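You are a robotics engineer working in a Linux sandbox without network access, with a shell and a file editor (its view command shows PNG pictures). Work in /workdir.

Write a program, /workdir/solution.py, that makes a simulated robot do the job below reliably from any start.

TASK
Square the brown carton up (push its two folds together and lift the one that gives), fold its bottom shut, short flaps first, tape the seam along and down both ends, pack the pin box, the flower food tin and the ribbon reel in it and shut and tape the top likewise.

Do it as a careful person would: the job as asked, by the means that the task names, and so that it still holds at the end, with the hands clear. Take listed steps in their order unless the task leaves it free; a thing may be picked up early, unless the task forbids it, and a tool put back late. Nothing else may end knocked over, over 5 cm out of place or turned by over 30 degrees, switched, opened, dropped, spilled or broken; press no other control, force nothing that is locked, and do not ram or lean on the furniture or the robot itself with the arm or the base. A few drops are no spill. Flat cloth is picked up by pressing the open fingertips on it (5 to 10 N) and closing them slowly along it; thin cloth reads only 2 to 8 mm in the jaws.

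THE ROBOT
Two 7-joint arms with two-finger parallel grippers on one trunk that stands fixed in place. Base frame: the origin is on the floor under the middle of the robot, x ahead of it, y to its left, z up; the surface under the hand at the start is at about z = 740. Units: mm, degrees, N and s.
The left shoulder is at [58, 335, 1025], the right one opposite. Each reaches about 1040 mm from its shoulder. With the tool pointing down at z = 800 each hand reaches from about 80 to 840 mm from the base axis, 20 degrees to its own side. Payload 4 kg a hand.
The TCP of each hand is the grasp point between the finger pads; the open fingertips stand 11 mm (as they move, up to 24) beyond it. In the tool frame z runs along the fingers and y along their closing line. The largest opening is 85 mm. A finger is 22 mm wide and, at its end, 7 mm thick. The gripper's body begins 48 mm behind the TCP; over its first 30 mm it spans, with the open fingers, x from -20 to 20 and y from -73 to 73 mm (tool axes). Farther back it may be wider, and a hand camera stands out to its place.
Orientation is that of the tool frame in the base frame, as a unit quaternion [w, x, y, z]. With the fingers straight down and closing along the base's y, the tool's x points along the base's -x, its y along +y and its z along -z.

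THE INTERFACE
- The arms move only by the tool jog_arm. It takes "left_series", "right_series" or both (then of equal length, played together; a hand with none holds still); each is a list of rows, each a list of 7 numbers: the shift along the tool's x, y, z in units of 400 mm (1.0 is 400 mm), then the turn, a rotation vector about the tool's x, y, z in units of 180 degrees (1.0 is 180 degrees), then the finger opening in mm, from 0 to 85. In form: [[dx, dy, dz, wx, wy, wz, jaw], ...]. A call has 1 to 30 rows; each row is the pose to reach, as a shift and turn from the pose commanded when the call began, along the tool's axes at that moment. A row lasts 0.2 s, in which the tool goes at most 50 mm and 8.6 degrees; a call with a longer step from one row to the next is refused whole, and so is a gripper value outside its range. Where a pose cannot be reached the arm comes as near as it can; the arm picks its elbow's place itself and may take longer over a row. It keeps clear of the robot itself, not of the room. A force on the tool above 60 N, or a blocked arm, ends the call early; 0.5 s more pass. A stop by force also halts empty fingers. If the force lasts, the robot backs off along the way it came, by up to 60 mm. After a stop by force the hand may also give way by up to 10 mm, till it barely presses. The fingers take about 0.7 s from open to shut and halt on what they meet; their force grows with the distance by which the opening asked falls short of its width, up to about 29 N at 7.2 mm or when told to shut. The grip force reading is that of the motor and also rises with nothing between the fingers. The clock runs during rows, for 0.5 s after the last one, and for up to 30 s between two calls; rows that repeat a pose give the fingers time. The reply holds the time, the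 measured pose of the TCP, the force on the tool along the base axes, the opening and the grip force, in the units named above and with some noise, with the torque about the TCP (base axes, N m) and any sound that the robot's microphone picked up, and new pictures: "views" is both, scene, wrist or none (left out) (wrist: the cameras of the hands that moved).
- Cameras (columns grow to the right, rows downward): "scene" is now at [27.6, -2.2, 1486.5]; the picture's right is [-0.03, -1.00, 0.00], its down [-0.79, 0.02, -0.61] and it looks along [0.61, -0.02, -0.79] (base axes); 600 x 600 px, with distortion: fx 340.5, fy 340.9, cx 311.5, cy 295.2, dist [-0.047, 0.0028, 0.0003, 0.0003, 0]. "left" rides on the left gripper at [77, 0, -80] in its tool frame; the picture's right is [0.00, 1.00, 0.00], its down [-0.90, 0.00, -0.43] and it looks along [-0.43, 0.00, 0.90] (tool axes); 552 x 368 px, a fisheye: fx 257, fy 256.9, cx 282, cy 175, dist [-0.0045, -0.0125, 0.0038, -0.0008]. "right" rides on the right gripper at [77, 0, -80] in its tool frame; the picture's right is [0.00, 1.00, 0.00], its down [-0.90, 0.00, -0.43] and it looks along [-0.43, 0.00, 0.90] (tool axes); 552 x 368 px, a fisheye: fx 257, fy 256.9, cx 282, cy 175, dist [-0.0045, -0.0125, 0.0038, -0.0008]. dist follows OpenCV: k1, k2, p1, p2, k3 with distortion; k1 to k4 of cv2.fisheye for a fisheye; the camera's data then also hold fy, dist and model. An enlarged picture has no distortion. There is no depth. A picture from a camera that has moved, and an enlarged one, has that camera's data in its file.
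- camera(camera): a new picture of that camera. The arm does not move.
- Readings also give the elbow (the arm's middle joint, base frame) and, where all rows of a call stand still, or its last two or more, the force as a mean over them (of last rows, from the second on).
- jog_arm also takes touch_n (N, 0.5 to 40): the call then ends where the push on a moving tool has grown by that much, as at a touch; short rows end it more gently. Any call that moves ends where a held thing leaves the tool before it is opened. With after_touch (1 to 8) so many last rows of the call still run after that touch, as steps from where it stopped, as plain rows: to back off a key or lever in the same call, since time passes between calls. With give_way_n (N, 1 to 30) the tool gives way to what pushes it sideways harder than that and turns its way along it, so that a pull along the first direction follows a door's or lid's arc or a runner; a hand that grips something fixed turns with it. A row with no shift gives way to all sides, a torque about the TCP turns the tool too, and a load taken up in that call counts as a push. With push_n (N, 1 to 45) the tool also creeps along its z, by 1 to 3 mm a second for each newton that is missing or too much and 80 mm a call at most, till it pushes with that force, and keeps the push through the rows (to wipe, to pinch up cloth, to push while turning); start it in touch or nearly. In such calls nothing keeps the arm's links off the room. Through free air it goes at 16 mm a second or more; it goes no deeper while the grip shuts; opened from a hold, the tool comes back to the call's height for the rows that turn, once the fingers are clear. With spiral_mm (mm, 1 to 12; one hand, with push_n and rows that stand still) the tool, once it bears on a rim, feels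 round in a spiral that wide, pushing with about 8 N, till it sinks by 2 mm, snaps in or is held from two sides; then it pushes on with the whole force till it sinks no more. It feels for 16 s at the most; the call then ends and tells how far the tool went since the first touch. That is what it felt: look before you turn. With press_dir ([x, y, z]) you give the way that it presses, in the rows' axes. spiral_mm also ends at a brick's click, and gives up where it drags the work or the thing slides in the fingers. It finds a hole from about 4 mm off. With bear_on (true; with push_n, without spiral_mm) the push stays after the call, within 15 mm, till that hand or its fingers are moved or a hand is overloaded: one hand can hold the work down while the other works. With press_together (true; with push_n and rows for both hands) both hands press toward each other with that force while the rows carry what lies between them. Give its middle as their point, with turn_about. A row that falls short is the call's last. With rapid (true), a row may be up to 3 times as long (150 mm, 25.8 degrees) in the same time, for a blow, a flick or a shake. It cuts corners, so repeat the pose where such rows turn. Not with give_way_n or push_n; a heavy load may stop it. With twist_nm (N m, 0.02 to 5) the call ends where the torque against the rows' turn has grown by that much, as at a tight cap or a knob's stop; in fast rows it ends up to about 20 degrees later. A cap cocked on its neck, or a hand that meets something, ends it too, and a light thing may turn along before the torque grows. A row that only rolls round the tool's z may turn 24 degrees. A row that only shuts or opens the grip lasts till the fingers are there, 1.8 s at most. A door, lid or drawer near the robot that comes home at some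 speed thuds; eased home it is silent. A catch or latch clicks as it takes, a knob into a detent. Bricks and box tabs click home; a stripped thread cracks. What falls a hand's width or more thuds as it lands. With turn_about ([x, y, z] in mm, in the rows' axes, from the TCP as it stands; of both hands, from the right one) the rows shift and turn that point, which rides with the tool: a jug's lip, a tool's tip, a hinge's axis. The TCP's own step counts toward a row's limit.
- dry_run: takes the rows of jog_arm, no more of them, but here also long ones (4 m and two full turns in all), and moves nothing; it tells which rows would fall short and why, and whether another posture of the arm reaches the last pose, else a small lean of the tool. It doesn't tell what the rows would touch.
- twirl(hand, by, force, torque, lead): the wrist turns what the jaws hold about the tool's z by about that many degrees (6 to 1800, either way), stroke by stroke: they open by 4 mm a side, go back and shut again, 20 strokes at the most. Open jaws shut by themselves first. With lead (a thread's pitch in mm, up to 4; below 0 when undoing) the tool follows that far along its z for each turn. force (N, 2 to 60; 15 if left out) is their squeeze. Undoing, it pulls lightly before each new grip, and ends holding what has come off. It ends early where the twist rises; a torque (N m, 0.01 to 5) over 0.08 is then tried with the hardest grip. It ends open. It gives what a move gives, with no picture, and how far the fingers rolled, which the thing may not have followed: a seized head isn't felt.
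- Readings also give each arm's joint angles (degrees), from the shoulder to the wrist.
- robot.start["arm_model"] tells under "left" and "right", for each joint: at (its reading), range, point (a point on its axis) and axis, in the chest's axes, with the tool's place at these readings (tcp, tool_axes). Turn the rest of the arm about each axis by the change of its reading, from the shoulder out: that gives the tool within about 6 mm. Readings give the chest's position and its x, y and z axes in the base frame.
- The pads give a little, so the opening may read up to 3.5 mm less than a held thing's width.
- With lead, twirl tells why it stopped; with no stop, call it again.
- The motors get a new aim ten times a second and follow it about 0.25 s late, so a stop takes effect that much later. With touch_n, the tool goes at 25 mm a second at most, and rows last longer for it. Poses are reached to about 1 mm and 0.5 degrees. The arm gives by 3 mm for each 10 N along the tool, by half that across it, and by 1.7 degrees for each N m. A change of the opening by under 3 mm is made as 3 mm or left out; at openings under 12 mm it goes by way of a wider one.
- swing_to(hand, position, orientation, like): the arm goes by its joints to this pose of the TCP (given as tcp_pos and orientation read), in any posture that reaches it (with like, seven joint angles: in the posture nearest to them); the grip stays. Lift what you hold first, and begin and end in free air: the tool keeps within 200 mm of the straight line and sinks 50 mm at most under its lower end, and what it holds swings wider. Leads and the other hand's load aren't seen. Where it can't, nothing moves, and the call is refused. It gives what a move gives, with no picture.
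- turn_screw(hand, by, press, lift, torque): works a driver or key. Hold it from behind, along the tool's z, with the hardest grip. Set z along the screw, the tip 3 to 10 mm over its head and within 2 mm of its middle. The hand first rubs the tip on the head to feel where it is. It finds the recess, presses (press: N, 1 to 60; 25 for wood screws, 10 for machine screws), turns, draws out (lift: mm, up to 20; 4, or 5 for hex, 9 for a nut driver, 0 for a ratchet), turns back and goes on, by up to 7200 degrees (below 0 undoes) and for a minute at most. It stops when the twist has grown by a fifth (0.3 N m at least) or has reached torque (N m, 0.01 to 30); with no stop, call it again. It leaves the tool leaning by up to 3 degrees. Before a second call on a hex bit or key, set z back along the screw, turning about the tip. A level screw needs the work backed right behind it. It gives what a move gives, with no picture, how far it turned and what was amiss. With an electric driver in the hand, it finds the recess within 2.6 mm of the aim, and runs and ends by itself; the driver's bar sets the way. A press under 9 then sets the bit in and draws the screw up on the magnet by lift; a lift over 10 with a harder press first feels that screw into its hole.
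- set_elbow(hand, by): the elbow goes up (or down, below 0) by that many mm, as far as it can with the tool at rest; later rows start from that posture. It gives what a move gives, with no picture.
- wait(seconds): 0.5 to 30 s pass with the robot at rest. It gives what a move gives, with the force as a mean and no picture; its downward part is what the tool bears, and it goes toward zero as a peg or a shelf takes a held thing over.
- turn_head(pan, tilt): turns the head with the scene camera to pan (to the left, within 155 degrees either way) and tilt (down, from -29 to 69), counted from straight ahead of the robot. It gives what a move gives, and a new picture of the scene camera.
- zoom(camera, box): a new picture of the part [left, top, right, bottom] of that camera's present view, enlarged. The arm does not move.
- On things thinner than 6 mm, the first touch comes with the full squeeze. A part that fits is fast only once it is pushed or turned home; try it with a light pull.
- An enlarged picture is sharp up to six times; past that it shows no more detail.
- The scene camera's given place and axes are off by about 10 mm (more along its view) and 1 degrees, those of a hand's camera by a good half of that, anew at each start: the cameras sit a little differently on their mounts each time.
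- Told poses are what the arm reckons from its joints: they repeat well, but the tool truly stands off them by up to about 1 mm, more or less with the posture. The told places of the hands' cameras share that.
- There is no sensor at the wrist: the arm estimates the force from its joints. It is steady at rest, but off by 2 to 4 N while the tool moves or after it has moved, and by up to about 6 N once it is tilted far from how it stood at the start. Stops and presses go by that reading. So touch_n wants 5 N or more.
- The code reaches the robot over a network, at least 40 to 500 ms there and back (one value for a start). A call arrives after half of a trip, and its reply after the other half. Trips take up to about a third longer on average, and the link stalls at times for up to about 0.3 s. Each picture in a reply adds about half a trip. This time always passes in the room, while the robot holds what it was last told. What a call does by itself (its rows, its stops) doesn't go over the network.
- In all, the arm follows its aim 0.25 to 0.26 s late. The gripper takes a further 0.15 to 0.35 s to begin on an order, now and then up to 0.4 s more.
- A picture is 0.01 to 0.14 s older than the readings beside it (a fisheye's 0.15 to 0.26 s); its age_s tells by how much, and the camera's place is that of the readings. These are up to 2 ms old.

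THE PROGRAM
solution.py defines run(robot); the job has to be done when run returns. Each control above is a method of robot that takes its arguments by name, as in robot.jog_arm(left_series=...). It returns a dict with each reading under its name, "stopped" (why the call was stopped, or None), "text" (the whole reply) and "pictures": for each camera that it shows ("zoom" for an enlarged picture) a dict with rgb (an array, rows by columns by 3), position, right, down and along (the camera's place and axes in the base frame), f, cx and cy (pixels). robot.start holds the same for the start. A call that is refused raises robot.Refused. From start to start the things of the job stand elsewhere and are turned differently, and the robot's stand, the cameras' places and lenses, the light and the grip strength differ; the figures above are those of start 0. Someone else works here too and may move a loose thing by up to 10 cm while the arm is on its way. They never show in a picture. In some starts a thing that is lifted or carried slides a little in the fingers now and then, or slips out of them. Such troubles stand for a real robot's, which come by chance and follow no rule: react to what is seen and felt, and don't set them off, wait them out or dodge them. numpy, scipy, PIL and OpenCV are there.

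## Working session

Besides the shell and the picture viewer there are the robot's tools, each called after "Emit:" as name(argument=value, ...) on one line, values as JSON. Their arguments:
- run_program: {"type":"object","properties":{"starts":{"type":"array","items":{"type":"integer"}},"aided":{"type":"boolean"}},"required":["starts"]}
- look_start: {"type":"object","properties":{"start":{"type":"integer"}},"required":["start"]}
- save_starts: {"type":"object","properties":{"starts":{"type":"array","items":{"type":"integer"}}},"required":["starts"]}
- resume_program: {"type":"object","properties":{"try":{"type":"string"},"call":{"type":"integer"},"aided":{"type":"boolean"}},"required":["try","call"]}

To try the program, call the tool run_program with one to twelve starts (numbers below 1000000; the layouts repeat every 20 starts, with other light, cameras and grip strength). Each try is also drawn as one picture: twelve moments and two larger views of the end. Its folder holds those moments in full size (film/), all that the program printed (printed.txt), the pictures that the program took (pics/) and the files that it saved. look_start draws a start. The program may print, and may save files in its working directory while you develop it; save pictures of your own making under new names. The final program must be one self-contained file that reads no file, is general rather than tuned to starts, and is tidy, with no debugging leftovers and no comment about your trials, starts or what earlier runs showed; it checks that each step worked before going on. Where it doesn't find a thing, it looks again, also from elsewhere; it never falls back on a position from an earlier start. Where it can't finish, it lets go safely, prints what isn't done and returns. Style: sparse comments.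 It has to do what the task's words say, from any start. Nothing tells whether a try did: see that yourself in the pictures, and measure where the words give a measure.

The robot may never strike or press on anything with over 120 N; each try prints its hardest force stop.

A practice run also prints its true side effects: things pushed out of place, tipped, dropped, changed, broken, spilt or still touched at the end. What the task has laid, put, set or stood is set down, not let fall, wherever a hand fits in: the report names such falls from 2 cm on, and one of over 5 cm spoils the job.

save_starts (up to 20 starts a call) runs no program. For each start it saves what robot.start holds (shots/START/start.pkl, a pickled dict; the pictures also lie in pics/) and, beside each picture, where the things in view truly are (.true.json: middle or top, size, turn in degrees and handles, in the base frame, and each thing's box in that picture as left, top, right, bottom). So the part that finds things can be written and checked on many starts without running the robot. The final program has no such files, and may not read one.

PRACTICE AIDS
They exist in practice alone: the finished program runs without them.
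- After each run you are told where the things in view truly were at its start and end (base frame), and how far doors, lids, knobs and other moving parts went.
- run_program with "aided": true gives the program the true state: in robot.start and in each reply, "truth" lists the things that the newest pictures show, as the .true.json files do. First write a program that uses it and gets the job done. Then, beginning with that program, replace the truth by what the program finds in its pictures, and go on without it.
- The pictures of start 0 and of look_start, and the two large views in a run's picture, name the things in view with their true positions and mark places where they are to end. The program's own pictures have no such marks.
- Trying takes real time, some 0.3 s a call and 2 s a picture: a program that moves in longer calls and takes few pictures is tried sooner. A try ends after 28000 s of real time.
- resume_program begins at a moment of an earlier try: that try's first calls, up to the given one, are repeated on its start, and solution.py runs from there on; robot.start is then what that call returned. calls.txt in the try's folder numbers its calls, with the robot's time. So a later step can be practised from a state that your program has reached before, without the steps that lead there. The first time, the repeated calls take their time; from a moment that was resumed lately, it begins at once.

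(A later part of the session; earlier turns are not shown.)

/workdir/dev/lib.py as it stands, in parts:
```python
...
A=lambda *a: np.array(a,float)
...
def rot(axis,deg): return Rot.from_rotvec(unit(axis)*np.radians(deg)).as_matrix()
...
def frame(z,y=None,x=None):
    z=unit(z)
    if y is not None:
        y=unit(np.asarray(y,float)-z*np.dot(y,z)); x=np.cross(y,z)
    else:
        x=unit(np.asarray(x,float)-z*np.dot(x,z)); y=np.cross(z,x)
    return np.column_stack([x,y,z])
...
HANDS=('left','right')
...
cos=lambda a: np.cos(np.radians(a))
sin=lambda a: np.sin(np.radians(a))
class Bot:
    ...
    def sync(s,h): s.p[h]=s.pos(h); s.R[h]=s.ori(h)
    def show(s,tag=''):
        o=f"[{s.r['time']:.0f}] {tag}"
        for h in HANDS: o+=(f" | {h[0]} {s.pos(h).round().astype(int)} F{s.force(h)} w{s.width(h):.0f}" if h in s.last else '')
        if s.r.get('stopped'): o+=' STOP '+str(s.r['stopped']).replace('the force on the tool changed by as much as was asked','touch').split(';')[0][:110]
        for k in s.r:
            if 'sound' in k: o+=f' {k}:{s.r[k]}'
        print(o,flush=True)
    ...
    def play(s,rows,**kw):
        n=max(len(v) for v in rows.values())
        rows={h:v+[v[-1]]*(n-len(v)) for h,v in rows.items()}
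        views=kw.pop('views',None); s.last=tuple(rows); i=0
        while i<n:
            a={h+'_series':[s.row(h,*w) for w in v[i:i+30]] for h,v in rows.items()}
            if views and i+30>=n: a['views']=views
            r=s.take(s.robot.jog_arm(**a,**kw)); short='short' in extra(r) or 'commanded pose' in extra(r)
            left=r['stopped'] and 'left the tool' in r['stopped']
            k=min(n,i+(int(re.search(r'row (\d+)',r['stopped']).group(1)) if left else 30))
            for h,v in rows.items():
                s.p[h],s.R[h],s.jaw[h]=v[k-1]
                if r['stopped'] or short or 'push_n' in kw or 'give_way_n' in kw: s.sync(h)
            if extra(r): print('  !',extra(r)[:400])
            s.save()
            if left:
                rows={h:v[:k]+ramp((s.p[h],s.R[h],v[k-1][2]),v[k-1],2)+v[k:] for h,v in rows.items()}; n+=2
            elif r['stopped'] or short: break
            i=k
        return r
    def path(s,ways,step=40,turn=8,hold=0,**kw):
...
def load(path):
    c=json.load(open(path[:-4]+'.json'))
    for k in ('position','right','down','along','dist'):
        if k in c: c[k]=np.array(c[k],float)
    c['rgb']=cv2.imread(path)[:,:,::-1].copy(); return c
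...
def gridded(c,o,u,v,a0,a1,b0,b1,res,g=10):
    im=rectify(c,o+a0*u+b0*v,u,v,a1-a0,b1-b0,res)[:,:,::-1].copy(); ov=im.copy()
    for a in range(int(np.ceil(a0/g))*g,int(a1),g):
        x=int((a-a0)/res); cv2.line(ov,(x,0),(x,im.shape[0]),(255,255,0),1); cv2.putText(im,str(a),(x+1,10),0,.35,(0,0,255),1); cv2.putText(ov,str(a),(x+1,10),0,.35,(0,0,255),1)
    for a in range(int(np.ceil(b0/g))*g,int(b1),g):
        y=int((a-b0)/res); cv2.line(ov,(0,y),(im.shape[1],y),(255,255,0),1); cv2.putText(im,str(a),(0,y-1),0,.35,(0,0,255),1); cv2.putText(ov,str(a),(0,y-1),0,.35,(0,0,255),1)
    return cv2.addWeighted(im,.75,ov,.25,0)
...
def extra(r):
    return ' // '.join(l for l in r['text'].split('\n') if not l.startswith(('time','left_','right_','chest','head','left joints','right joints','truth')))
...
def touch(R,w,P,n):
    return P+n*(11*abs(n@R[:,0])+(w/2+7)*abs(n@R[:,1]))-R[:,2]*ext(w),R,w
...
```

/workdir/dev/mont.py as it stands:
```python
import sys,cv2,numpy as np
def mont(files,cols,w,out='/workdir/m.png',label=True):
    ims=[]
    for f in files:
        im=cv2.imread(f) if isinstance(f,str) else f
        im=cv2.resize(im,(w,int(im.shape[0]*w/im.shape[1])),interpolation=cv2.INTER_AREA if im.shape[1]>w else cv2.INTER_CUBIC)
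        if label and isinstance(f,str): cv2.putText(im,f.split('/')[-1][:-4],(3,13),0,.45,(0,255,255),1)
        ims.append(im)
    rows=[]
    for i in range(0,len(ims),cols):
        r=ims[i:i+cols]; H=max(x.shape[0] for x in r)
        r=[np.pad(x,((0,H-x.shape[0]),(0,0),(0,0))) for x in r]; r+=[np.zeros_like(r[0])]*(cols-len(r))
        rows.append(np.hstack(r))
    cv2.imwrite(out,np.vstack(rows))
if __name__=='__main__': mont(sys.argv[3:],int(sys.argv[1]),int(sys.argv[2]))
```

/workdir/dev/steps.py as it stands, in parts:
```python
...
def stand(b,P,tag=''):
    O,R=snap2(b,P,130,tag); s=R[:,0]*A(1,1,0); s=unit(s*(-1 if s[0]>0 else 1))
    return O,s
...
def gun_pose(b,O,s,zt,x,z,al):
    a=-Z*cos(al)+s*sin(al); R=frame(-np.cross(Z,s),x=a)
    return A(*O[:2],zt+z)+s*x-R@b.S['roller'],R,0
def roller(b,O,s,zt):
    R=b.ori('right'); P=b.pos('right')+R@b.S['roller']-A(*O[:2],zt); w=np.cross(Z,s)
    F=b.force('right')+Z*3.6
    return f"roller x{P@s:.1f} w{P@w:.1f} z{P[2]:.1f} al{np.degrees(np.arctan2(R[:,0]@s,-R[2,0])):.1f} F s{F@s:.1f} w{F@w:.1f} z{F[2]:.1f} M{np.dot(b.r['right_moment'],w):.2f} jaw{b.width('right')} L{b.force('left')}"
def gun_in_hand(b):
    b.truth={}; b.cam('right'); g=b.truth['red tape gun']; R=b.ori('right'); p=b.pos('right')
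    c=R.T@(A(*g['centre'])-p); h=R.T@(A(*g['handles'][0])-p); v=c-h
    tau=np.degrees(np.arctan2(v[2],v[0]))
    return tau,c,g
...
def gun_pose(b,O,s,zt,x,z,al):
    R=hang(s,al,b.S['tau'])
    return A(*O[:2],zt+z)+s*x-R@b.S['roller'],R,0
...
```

```bash
cd /workdir; ls runs/031_start2/pics; python dev/mont.py 2 700 runs/031_start2/pics/*zoom.png
```

```text
159_zoom.json
159_zoom.png
164_scene.json
164_scene.png
165_zoom.json
165_zoom.png
169_zoom.json
169_zoom.png
180_zoom.json
180_zoom.png
```

View /workdir/m.png

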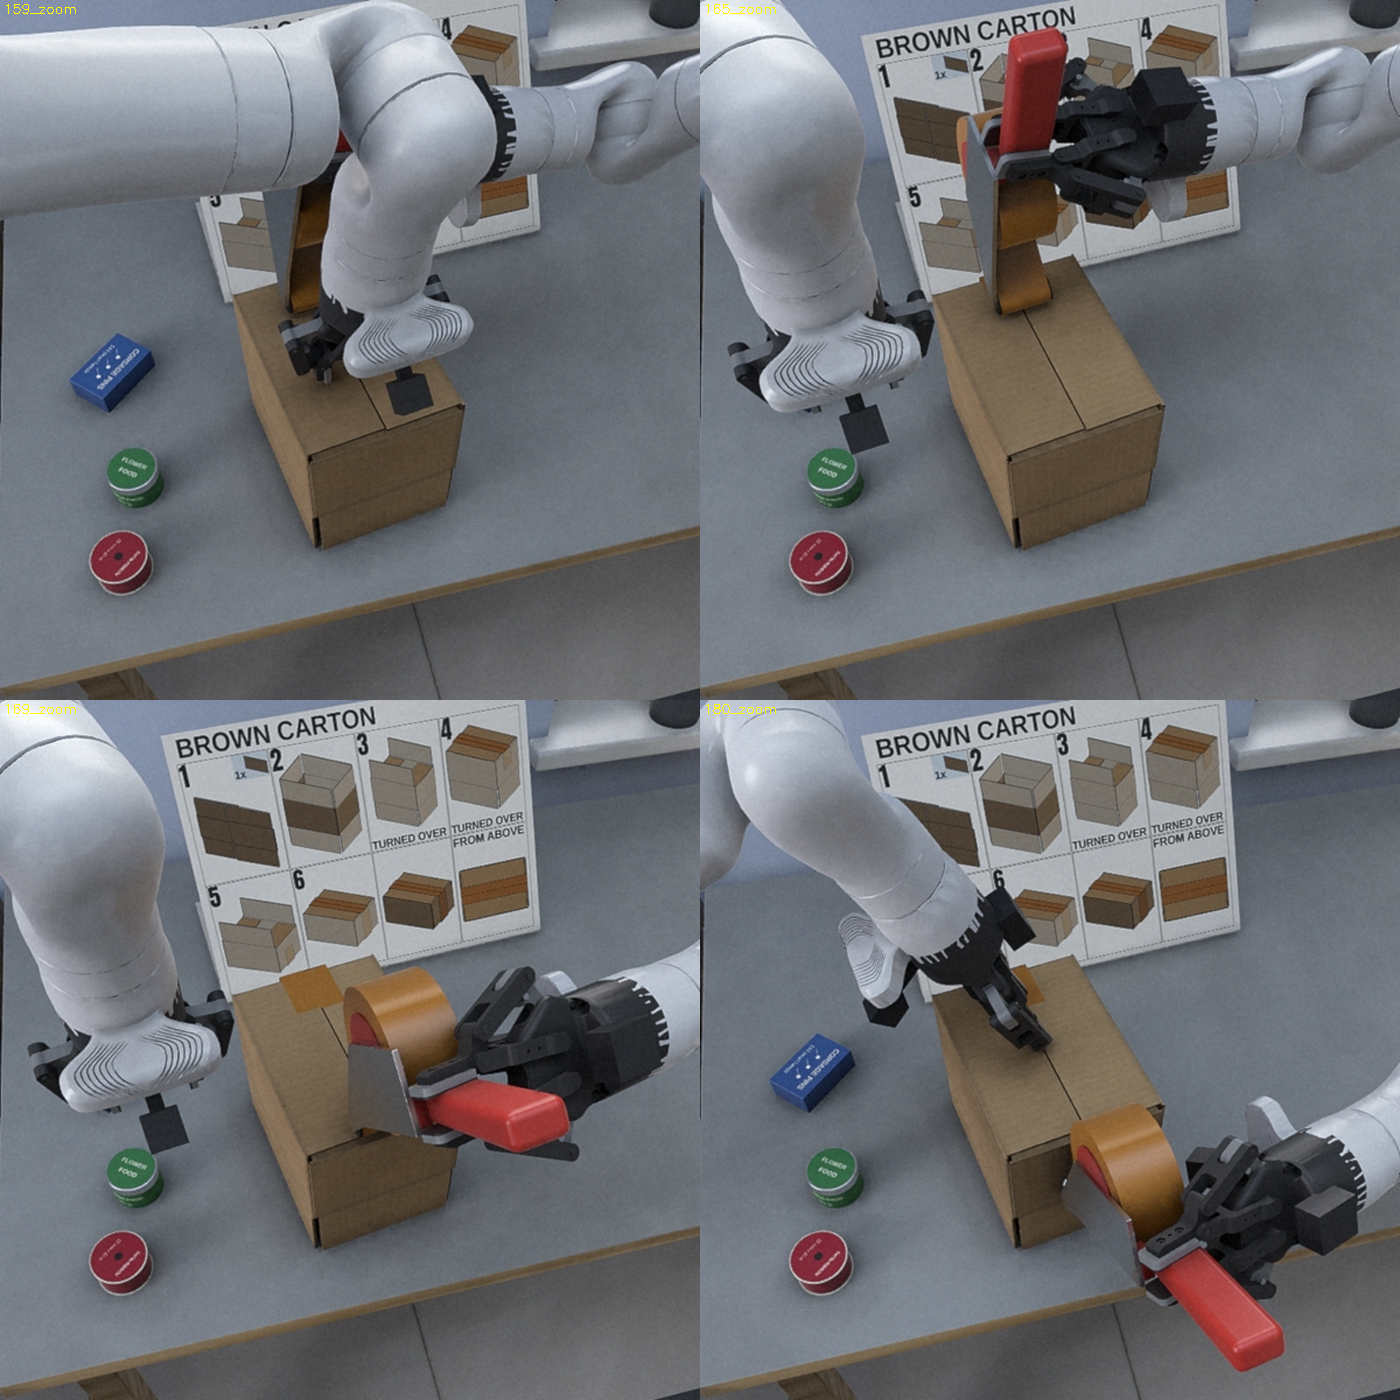

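View /workdir/runs/031_start2/film.png

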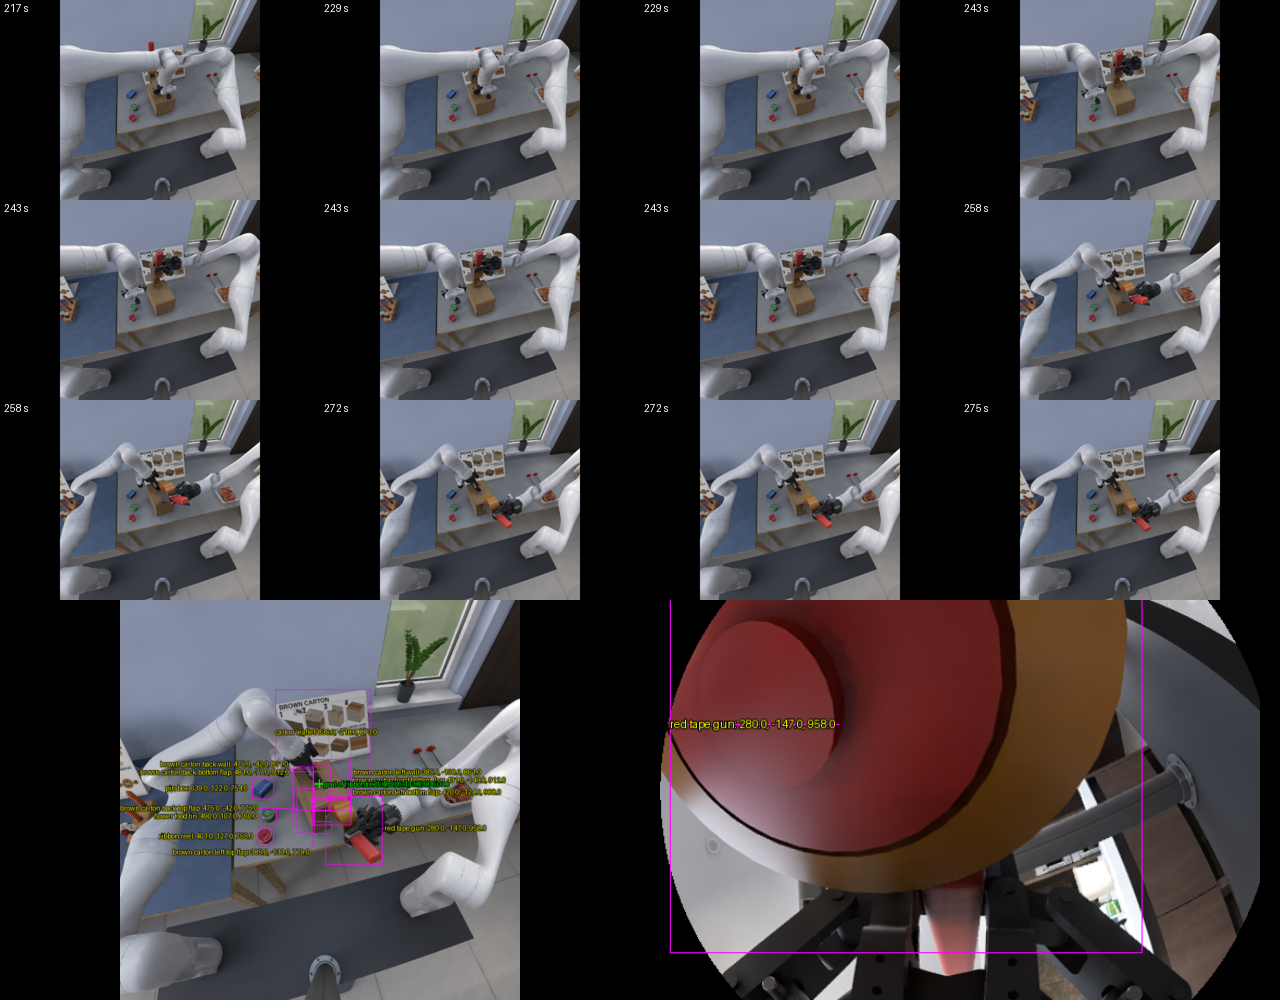

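```bash
cd /workdir; cat > solution.py <<'E'
import sys,time; sys.path.insert(0,'/workdir/dev')
from steps import *
def run(robot):
    b=Bot(robot); P=A(500,-130,880); zt=915.5
    O,s=b.S['O'],b.S['s']; w=np.cross(Z,s); print(O,s,b.S['roller'],b.S['tau'])
    def go(l,tag='',**kw):
        b.path({'right':[gun_pose(b,O,s,zt,*w) for w in l]},**{'hold':2,'step':4,'turn':3,**kw}); print(tag,l[-1],roller(b,O,s,zt),flush=True)
    go([(-52,9,-20)])
    b.path({'left':[(b.p['left']+Z*40,),(b.p['left']+Z*60-w*170,)]},step=20); b.show('off')
    go([(0,9,-25)],step=8); go([(50,9,-35)],step=8); go([(90,9,-45)],step=8)
    stand(b,P)
    R=frame(-Z*cos(25)+w*sin(25),x=-w)
    hp=lambda dz: touch(R,56,A(*O[:2],zt+dz)-s*30,Z)
    b.path({'left':[(hp(40)[0]-w*150,R,56),hp(30),hp(5)]}); b.path({'left':[hp(-7)]},step=4,hold=2); b.show('hold')
    for p in ((103,9,-52),(109,6,-56),(111.5,0,-58),(111.5,-15,-58),(111.5,-40,-58),(111.5,-60,-58)):
        go([p],step=4)
    stand(b,P)
    for p in ((120,-60,-58),(140,-60,-58),(160,-60,-58),(180,-60,-58),(200,-60,-58),(220,-60,-58)):
        go([p],step=4)
    b.path({'left':[(b.p['left']+Z*40,),(b.p['left']+Z*60-w*170,)],'right':[(b.p['right'],),(b.p['right']+w*150,)]},step=20); b.show('off')
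    stand(b,P)
E
```

```text
(no output)
```

Emit:
resume_program(try="030_start2", call=116, aided=true)

```text
start 2: the program ran to its end; ended at 292 s after 25 calls; force stops 0; side effects: tape gun is still touched; picture: runs/032_start2/film.png
truly, at the start (base frame, mm): brown carton middle [565.0, -100.0, 742.0], turned -99.0 degrees; pin box middle [639.0, 122.0, 754.0], turned 135.0 degrees; brown carton inside top [521.0, -94.0, 813.0], turned -99.0 degrees; flower food tin middle [490.0, 107.0, 760.0], turned -126.0 degrees; ribbon reel middle [401.0, 127.0, 755.0], turned 130.0 degrees; brown carton left bottom flap middle [488.0, -58.0, 748.0], turned to 0.0 degrees (shut 90.0, open 0.0); brown carton back bottom flap middle [459.0, -226.0, 751.0], turned to 0.0 degrees (shut 90.0, open 0.0); brown carton back wall middle [544.0, -239.0, 751.0], turned to 178.0 degrees (shut 90.0, open 0.0); brown carton left wall middle [570.0, -70.0, 748.0], turned to 2.0 degrees (shut 90.0, open 0.0); brown carton front bottom flap middle [480.0, -87.0, 742.0], turned to 0.0 degrees (shut 90.0, open 0.0); brown carton back top flap middle [630.0, -251.0, 751.0], turned to 0.0 degrees (shut 90.0, open 0.0); brown carton left top flap middle [651.0, -83.0, 748.0], turned to 0.0 degrees (shut 90.0, open 0.0); red tape gun middle [536.0, -480.0, 769.0], turned 8.0 degrees; brown carton front top flap middle [650.0, -113.0, 742.0], turned to 0.0 degrees (shut 90.0, open 0.0); carton leaflet middle [836.0, -218.0, 873.0], turned -86.0 degrees
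truly, at the end (base frame, mm): brown carton middle [496.0, -184.0, 861.0], turned 10.0 degrees; pin box middle [639.0, 122.0, 754.0], turned 135.0 degrees; brown carton inside top [485.0, -113.0, 906.0], turned 10.0 degrees; flower food tin middle [490.0, 107.0, 760.0], turned -126.0 degrees; ribbon reel middle [401.0, 127.0, 755.0], turned 130.0 degrees; brown carton back bottom flap middle [481.0, -77.0, 912.0], turned to 90.3 degrees (shut 90.0, open 0.0); red tape gun middle [179.0, -185.0, 975.0], turned 10.0 degrees; brown carton right bottom flap middle [551.0, -101.0, 908.0], turned to 90.0 degrees (shut 90.0, open 0.0); brown carton front bottom flap middle [491.0, -149.0, 912.0], turned to 90.0 degrees (shut 90.0, open 0.0); brown carton back wall middle [475.0, -42.0, 861.0], turned to 90.9 degrees (shut 90.0, open 0.0); brown carton left bottom flap middle [420.0, -124.0, 908.0], turned to 90.0 degrees (shut 90.0, open 0.0); brown carton right wall middle [586.0, -96.0, 861.0], turned to 89.1 degrees (shut 90.0, open 0.0); brown carton left wall middle [385.0, -130.0, 861.0], turned to 89.1 degrees (shut 90.0, open 0.0); brown carton back top flap middle [475.0, -42.0, 775.0], turned to 0.6 degrees (shut 90.0, open 0.0); brown carton right top flap middle [586.0, -96.0, 779.0], turned to -0.0 degrees (shut 90.0, open 0.0); brown carton front top flap middle [496.0, -183.0, 775.0], turned to 0.7 degrees (shut 90.0, open 0.0)
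truly, parts that move: brown carton left bottom flap turns from 90 (shut) to 0 (open) degrees: 0 at the start, 0 to 90 on the way, 90 at the end; brown carton back bottom flap turns from 90 (shut) to 0 (open) degrees: 0 at the start, 0 to 90.3 on the way, 90.3 at the end; brown carton back wall turns from 90 (shut) to 0 (open) degrees: 178 at the start, 90.9 to 178 on the way, 90.9 at the end; brown carton left wall turns from 90 (shut) to 0 (open) degrees: 2 at the start, 2 to 89.1 on the way, 89.1 at the end; brown carton front bottom flap turns from 90 (shut) to 0 (open) degrees: 0 at the start, 0 to 90.3 on the way, 90 at the end; brown carton back top flap turns from 90 (shut) to 0 (open) degrees: 0 at the start, 0 to 0.6 on the way, 0.6 at the end; brown carton left top flap turns from 90 (shut) to 0 (open) degrees: 0 at the start, 0 to 0 on the way, 0 at the end; brown carton front top flap turns from 90 (shut) to 0 (open) degrees: 0 at the start, 0 to 1.2 on the way, 0.7 at the end
6 -113.4  861. ] [-1.  -0.2  0. ] [183.2  32.2 -46.2] -13.48219506330911
 (-52, 9, -20) roller x-52.0 w0.3 z10.0 al-19.8 F s0.7 w-0.5 z4.9 M0.13 jaw22.1 L[ 1.4  0.  11.3]
  ! stopped in row 3 (left hand): the held thing left the tool; the commanded pose is now the measured one
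[243] off | l [428  49 987] F[ 0.5 -1.3  0.4] w55
 (0, 9, -25) roller x0.8 w0.4 z11.2 al-24.5 F s2.7 w-0.3 z1.2 M-0.26 jaw22.1 L[ 0.4 -1.4  0.7]
  ! heard: snap
 (50, 9, -35) roller x51.0 w0.6 z11.1 al-34.6 F s0.9 w-0.3 z2.1 M-0.36 jaw22.1 L[ 0.4 -1.4  0.7]
 (90, 9, -45) roller x90.5 w1.8 z10.8 al-44.7 F s0.8 w0.4 z5.3 M0.22 jaw22.1 L[ 0.1 -1.4  0.7]
      lw=89 lbf=89 rbf=89 fbf=90 bbf=90 ltf=0 rtf=0 btf=0 O[ 485 -113  861] u[99 16  0] h[   0    0 -100]
  ! heard: rip
[260] hold | l [ 514 -101  936] F[ 0.2 -1.   7. ] w55
 (103, 9, -52) roller x105.7 w0.6 z8.7 al-50.9 F s2.0 w-1.1 z1.5 M-0.40 jaw22.1 L[ 0.6 -1.3  7.2]
 (109, 6, -56) roller x109.6 w1.0 z8.3 al-55.7 F s0.3 w-0.4 z0.8 M-0.37 jaw22.1 L[ 0.7 -1.2  7.2]
 (111.5, 0, -58) roller x111.8 w0.9 z2.6 al-57.9 F s0.4 w-0.1 z2.5 M-0.31 jaw22.1 L[ 0.8 -1.3  7.2]
  ! heard: rip
 (111.5, -15, -58) roller x113.6 w2.2 z-14.0 al-57.2 F s5.0 w0.4 z1.2 M-0.58 jaw22.1 L[ 0.9 -1.4  7.1]
 (111.5, -40, -58) roller x113.2 w2.0 z-38.9 al-57.4 F s5.2 w1.0 z2.0 M-0.81 jaw22.1 L[ 1.  -1.4  7.1]
 (111.5, -60, -58) roller x113.3 w1.9 z-58.2 al-57.4 F s3.7 w0.4 z1.4 M-0.73 jaw22.1 L[ 1.1 -1.4  7. ]
      lw=89 lbf=90 rbf=90 fbf=90 bbf=90 ltf=0 btf=0 O[ 485 -114  861] u[99 17  0] h[   0    0 -100]
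 (120, -60, -58) roller x119.9 w1.9 z-57.3 al-57.9 F s0.9 w-0.0 z0.9 M-0.41 jaw22.1 L[ 1.  -1.4  7.1]
 (140, -60, -58) roller x140.5 w1.8 z-57.2 al-57.9 F s1.3 w-0.8 z0.4 M-0.39 jaw22.1 L[ 1.  -1.4  7.1]
 (160, -60, -58) roller x159.8 w2.0 z-57.3 al-57.9 F s1.9 w-1.4 z2.3 M-0.37 jaw22.1 L[ 1.  -1.5  7.1]
 (180, -60, -58) roller x179.9 w2.1 z-57.3 al-57.9 F s2.1 w-0.3 z1.4 M-0.30 jaw22.1 L[ 1.  -1.4  7.1]
  ! heard: snap
 (200, -60, -58) roller x199.8 w2.0 z-57.6 al-57.9 F s0.9 w0.7 z0.8 M-0.31 jaw22.1 L[ 1.  -1.4  7.1]
 (220, -60, -58) roller x219.3 w2.3 z-58.1 al-57.6 F s-0.2 w1.5 z0.4 M-0.26 jaw22.1 L[ 1.7 -1.4  5.6]
  ! right hand out of reach, approached as far as the arm can: row 4 (row 4: the arm would meet the robot's body; short by 14.0 mm and 0.0 degrees)
[292] off | l [508 -63 975] F[ 0.8 -2.3 -0.8] w55 | r [ 131 -191  986] F[-1.  -0.6 -3.4] w22
      lw=89 lbf=90 rbf=90 fbf=90 bbf=90 rtf=0 ftf=0 btf=0 O[ 484 -114  861] u[99 17  0] h[   0    0 -100]
```

```bash
cd /workdir; python dev/mont.py 2 700 $(ls runs/032_start2/pics/*zoom.png | tail -3)
```

```text
(no output)
```

View /workdir/m.png

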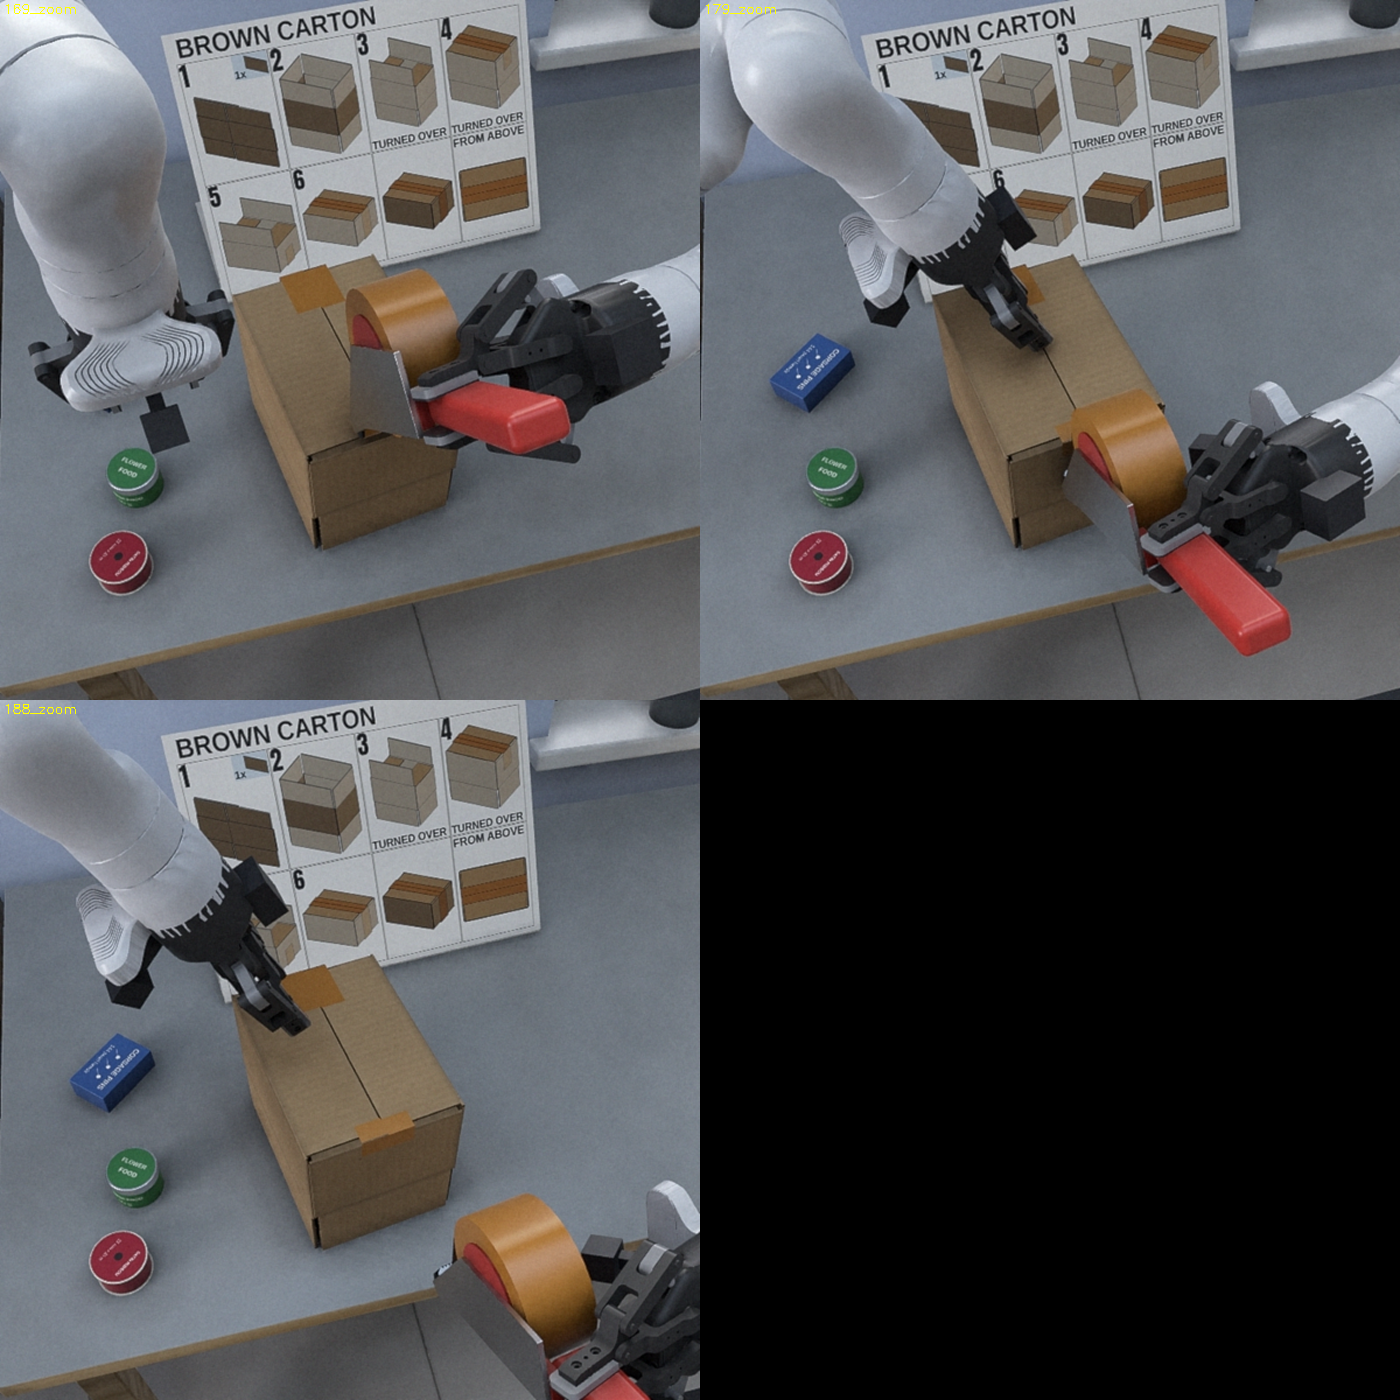

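```bash
cd /workdir; for d in runs/0*; do echo -n "$d: "; ls $d/pics 2>/dev/null| grep png | tr '\n' ' ' | cut -c1-200; echo; done; ls pics | head -30
```

```text
runs/002_start0: 000_left.png 000_right.png 000_scene.png 

runs/003_start0: 000_left.png 000_right.png 000_scene.png 001_scene.png 002_zoom.png 003_right.png 004_zoom.png 006_zoom.png 

runs/004_start0: 000_left.png 000_right.png 000_scene.png 003_right.png 007_scene.png 008_zoom.png 010_zoom.png 012_zoom.png 015_zoom.png 017_zoom.png 020_zoom.png 

runs/005_start0: 000_left.png 000_right.png 000_scene.png 003_zoom.png 006_zoom.png 008_zoom.png 012_zoom.png 014_zoom.png 020_zoom.png 

runs/006_start2: 000_left.png 000_right.png 000_scene.png 010_scene.png 011_zoom.png 022_zoom.png 026_zoom.png 031_zoom.png 035_zoom.png 039_zoom.png 041_zoom.png 044_zoom.png 

runs/007_start2: 023_zoom.png 041_scene.png 042_zoom.png 045_zoom.png 049_zoom.png 053_zoom.png 057_zoom.png 061_zoom.png 063_zoom.png 066_zoom.png 

runs/008_start2: 011_scene.png 012_zoom.png 014_zoom.png 016_zoom.png 019_zoom.png 021_zoom.png 023_zoom.png 026_zoom.png 028_zoom.png 030_zoom.png 033_zoom.png 035_zoom.png 

runs/009_start2: 017_scene.png 018_zoom.png 022_zoom.png 

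runs/010_start2: 006_zoom.png 007_zoom.png 012_zoom.png 014_zoom.png 

runs/011_start2: 013_scene.png 014_zoom.png 

runs/012_start2: 017_scene.png 018_zoom.png 020_zoom.png 023_zoom.png 026_zoom.png 028_zoom.png 031_zoom.png 

runs/013_start2: 016_scene.png 017_zoom.png 019_zoom.png 022_zoom.png 024_zoom.png 029_zoom.png 033_zoom.png 037_zoom.png 043_zoom.png 047_zoom.png 

runs/014_start2: 030_scene.png 031_zoom.png 035_zoom.png 041_zoom.png 048_zoom.png 052_zoom.png 

runs/015_start2: 044_scene.png 045_zoom.png 047_zoom.png 050_zoom.png 052_zoom.png 055_zoom.png 057_zoom.png 060_zoom.png 

runs/016_start2: 050_scene.png 051_zoom.png 055_zoom.png 057_zoom.png 061_zoom.png 

runs/017_start2: 063_zoom.png 064_scene.png 065_zoom.png 071_zoom.png 073_zoom.png 076_zoom.png 079_zoom.png 083_zoom.png 

runs/018_start2: 085_zoom.png 086_scene.png 087_zoom.png 094_zoom.png 096_zoom.png 099_zoom.png 101_zoom.png 104_zoom.png 106_zoom.png 110_zoom.png 

runs/019_start2: 112_zoom.png 113_scene.png 114_zoom.png 116_zoom.png 118_zoom.png 121_zoom.png 123_zoom.png 125_zoom.png 128_zoom.png 131_zoom.png 

runs/020_start2: 113_zoom.png 114_scene.png 115_zoom.png 118_zoom.png 122_zoom.png 124_zoom.png 127_zoom.png 130_zoom.png 133_zoom.png 

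runs/021_start2: 134_zoom.png 135_scene.png 136_zoom.png 139_zoom.png 141_zoom.png 144_zoom.png 146_zoom.png 149_zoom.png 

runs/022_start2: 086_zoom.png 087_scene.png 088_zoom.png 097_zoom.png 103_zoom.png 106_zoom.png 112_zoom.png 116_zoom.png 124_zoom.png 126_right.png 127_scene.png 

runs/023_start2: 128_scene.png 

runs/024_start2: 129_scene.png 

runs/025_start2: 129_scene.png 133_scene.png 134_zoom.png 139_right.png 144_right.png 145_zoom.png 

runs/026_start2: 129_scene.png 134_scene.png 135_zoom.png 140_right.png 145_right.png 146_zoom.png 

runs/027_start2: 117_zoom.png 121_right.png 124_right.png 126_right.png 131_right.png 134_right.png 136_right.png 139_right.png 144_right.png 147_right.png 149_right.png 152_right.png 156_right.png 159_right.png 162_r

runs/028_start2: 118_zoom.png 119_scene.png 120_zoom.png 130_right.png 135_zoom.png 144_right.png 145_zoom.png 

runs/029_start2: 146_zoom.png 152_scene.png 153_zoom.png 159_zoom.png 163_zoom.png 170_zoom.png 172_zoom.png 173_right.png 

runs/030_start2: 147_zoom.png 156_right.png 157_scene.png 158_zoom.png 

runs/031_start2: 159_zoom.png 164_scene.png 165_zoom.png 169_zoom.png 180_zoom.png 

runs/032_start2: 160_zoom.png 168_scene.png 169_zoom.png 179_zoom.png 188_zoom.png 
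```

```bash
cd /workdir; python dev/mont.py 2 750 runs/003_start0/pics/003_right.png runs/003_start0/pics/004_zoom.png runs/003_start0/pics/006_zoom.png runs/003_start0/pics/002_zoom.png
```

```text
(no output)
```

View /workdir/m.png

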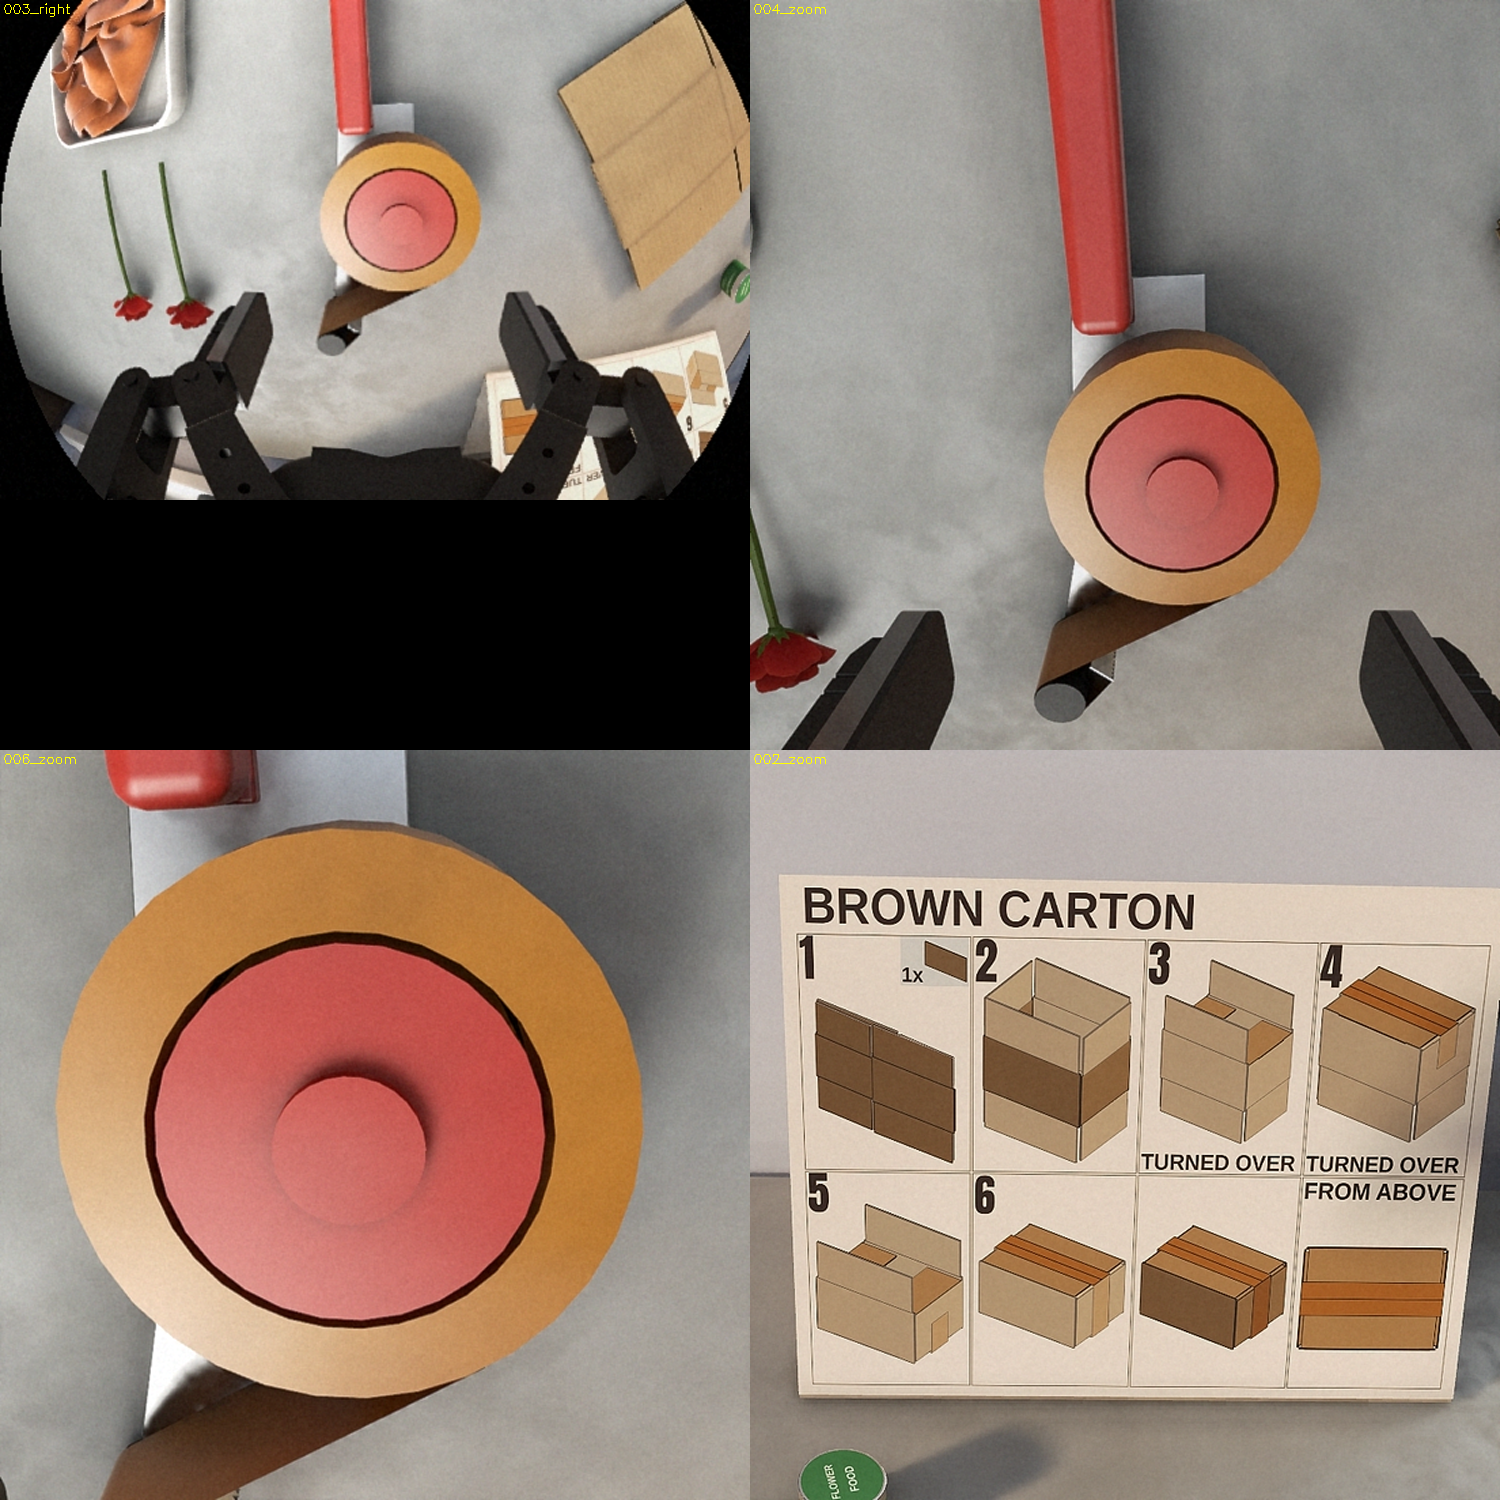

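```bash
cd /workdir; cat > /tmp/g.py <<'E'
import sys; sys.path.insert(0,'/workdir/dev')
from lib import *
c=load('runs/003_start0/pics/004_zoom.png')
t=json.load(open('shots/0/pics/000_scene.true.json'))['things']
g=[x for x in t if 'gun' in x['name']][0]; print(g)
a=rot(Z,g['yaw'])@X; b=np.cross(a,Z)
ims=[gridded(c,A(*g['centre'][:2],z),a,b,70,170,-20,80,0.14) for z in (796,744)]
cv2.imwrite('m.png',np.hstack(ims))
E
python /tmp/g.py
```

```text
{'name': 'red tape gun', 'centre': [548.0, -420.0, 769.0], 'size': [307.0, 125.0, 58.0], 'yaw': 3.0, 'tilt': 0, 'foot_top_z': [740.0, 798.0], 'handles': [[455.0, -442.0, 769.0]], 'box': [425, 254, 486, 355]}
```

View /workdir/m.png

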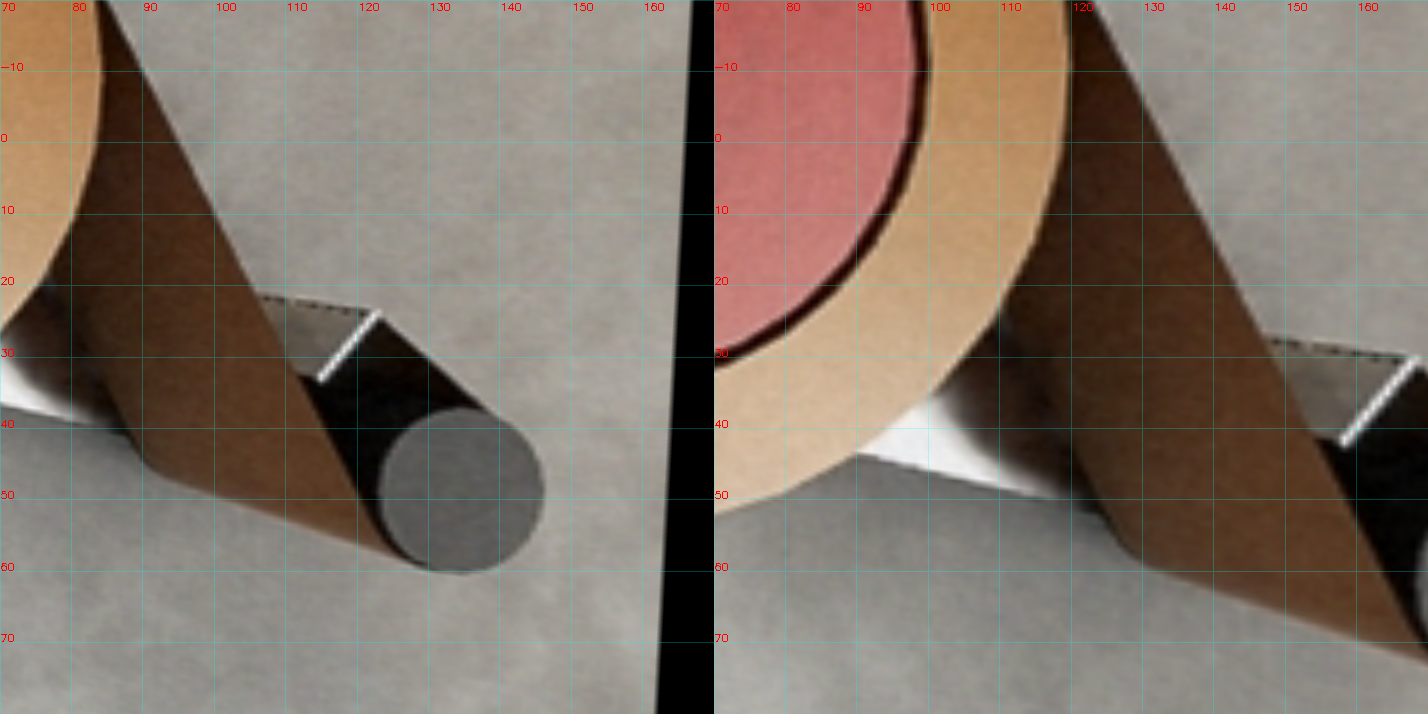

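```bash
cd /workdir; python - <<'E'
s=open('dev/lib.py').read()
s=s.replace("""            if extra(r): print('  !',extra(r)[:400])""","""            if r['stopped'] or short:
                for h in HANDS: s.sync(h)
            if extra(r): print('  !',extra(r)[:400])""")
open('dev/lib.py','w').write(s)
E
cat > solution.py <<'E'
import sys,time; sys.path.insert(0,'/workdir/dev')
from steps import *
def run(robot):
    b=Bot(robot); P=A(500,-130,880); zt=915.5
    O,s=b.S['O'],b.S['s']; w=np.cross(Z,s); print(O,s,b.S['roller'],b.S['tau'])
    def go(l,tag='',**kw):
        b.path({'right':[gun_pose(b,O,s,zt,*w) for w in l]},**{'hold':2,'step':4,'turn':3,**kw}); print(tag,l[-1],roller(b,O,s,zt),flush=True)
    def tr():
        tau,c,g=gun_in_hand(b); print('   tau %.1f'%tau,c,g['yaw'],g['tilt'],g['centre'],g['handles'])
    go([(-52,9,-20)])
    b.path({'left':[(b.p['left']+Z*40,),(b.p['left']+Z*60-w*170,)]},step=20); b.show('off')
    go([(-48,9,-20)]); go([(0,9,-25)],step=8); go([(50,9,-35)],step=8); go([(90,9,-45)],step=8); tr()
    stand(b,P)
    R=frame(-Z*cos(25)+w*sin(25),x=-w)
    hp=lambda dz: touch(R,56,A(*O[:2],zt+dz)-s*30,Z)
    b.path({'left':[(hp(40)[0]-w*150,R,56),hp(30),hp(5)]}); b.path({'left':[hp(-10)]},step=4,hold=2); b.show('hold')
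    for p in ((103,9,-52),(109,6,-56),(111.5,0,-58),(111.5,-10,-58),(111.5,-20,-58),(111.5,-30,-58)):
        go([p],step=4)
    tr()
    for p in ((111.5,-30,-66),(111.5,-40,-66),(111.5,-40,-74),(111.5,-50,-74),(109,-50,-74),(109,-60,-74)):
        go([p],step=4)
    tr()
    for p in ((130,-60,-70),(160,-10,-58),(180,30,-50)):
        go([p],step=8)
    b.path({'left':[(b.p['left']+Z*40,),(b.p['left']+Z*60-w*170,)],'right':[(b.p['right'],),(b.p['right']+w*150-s*50,)]},step=20); b.show('off')
    stand(b,P)
E
```

```text
(no output)
```

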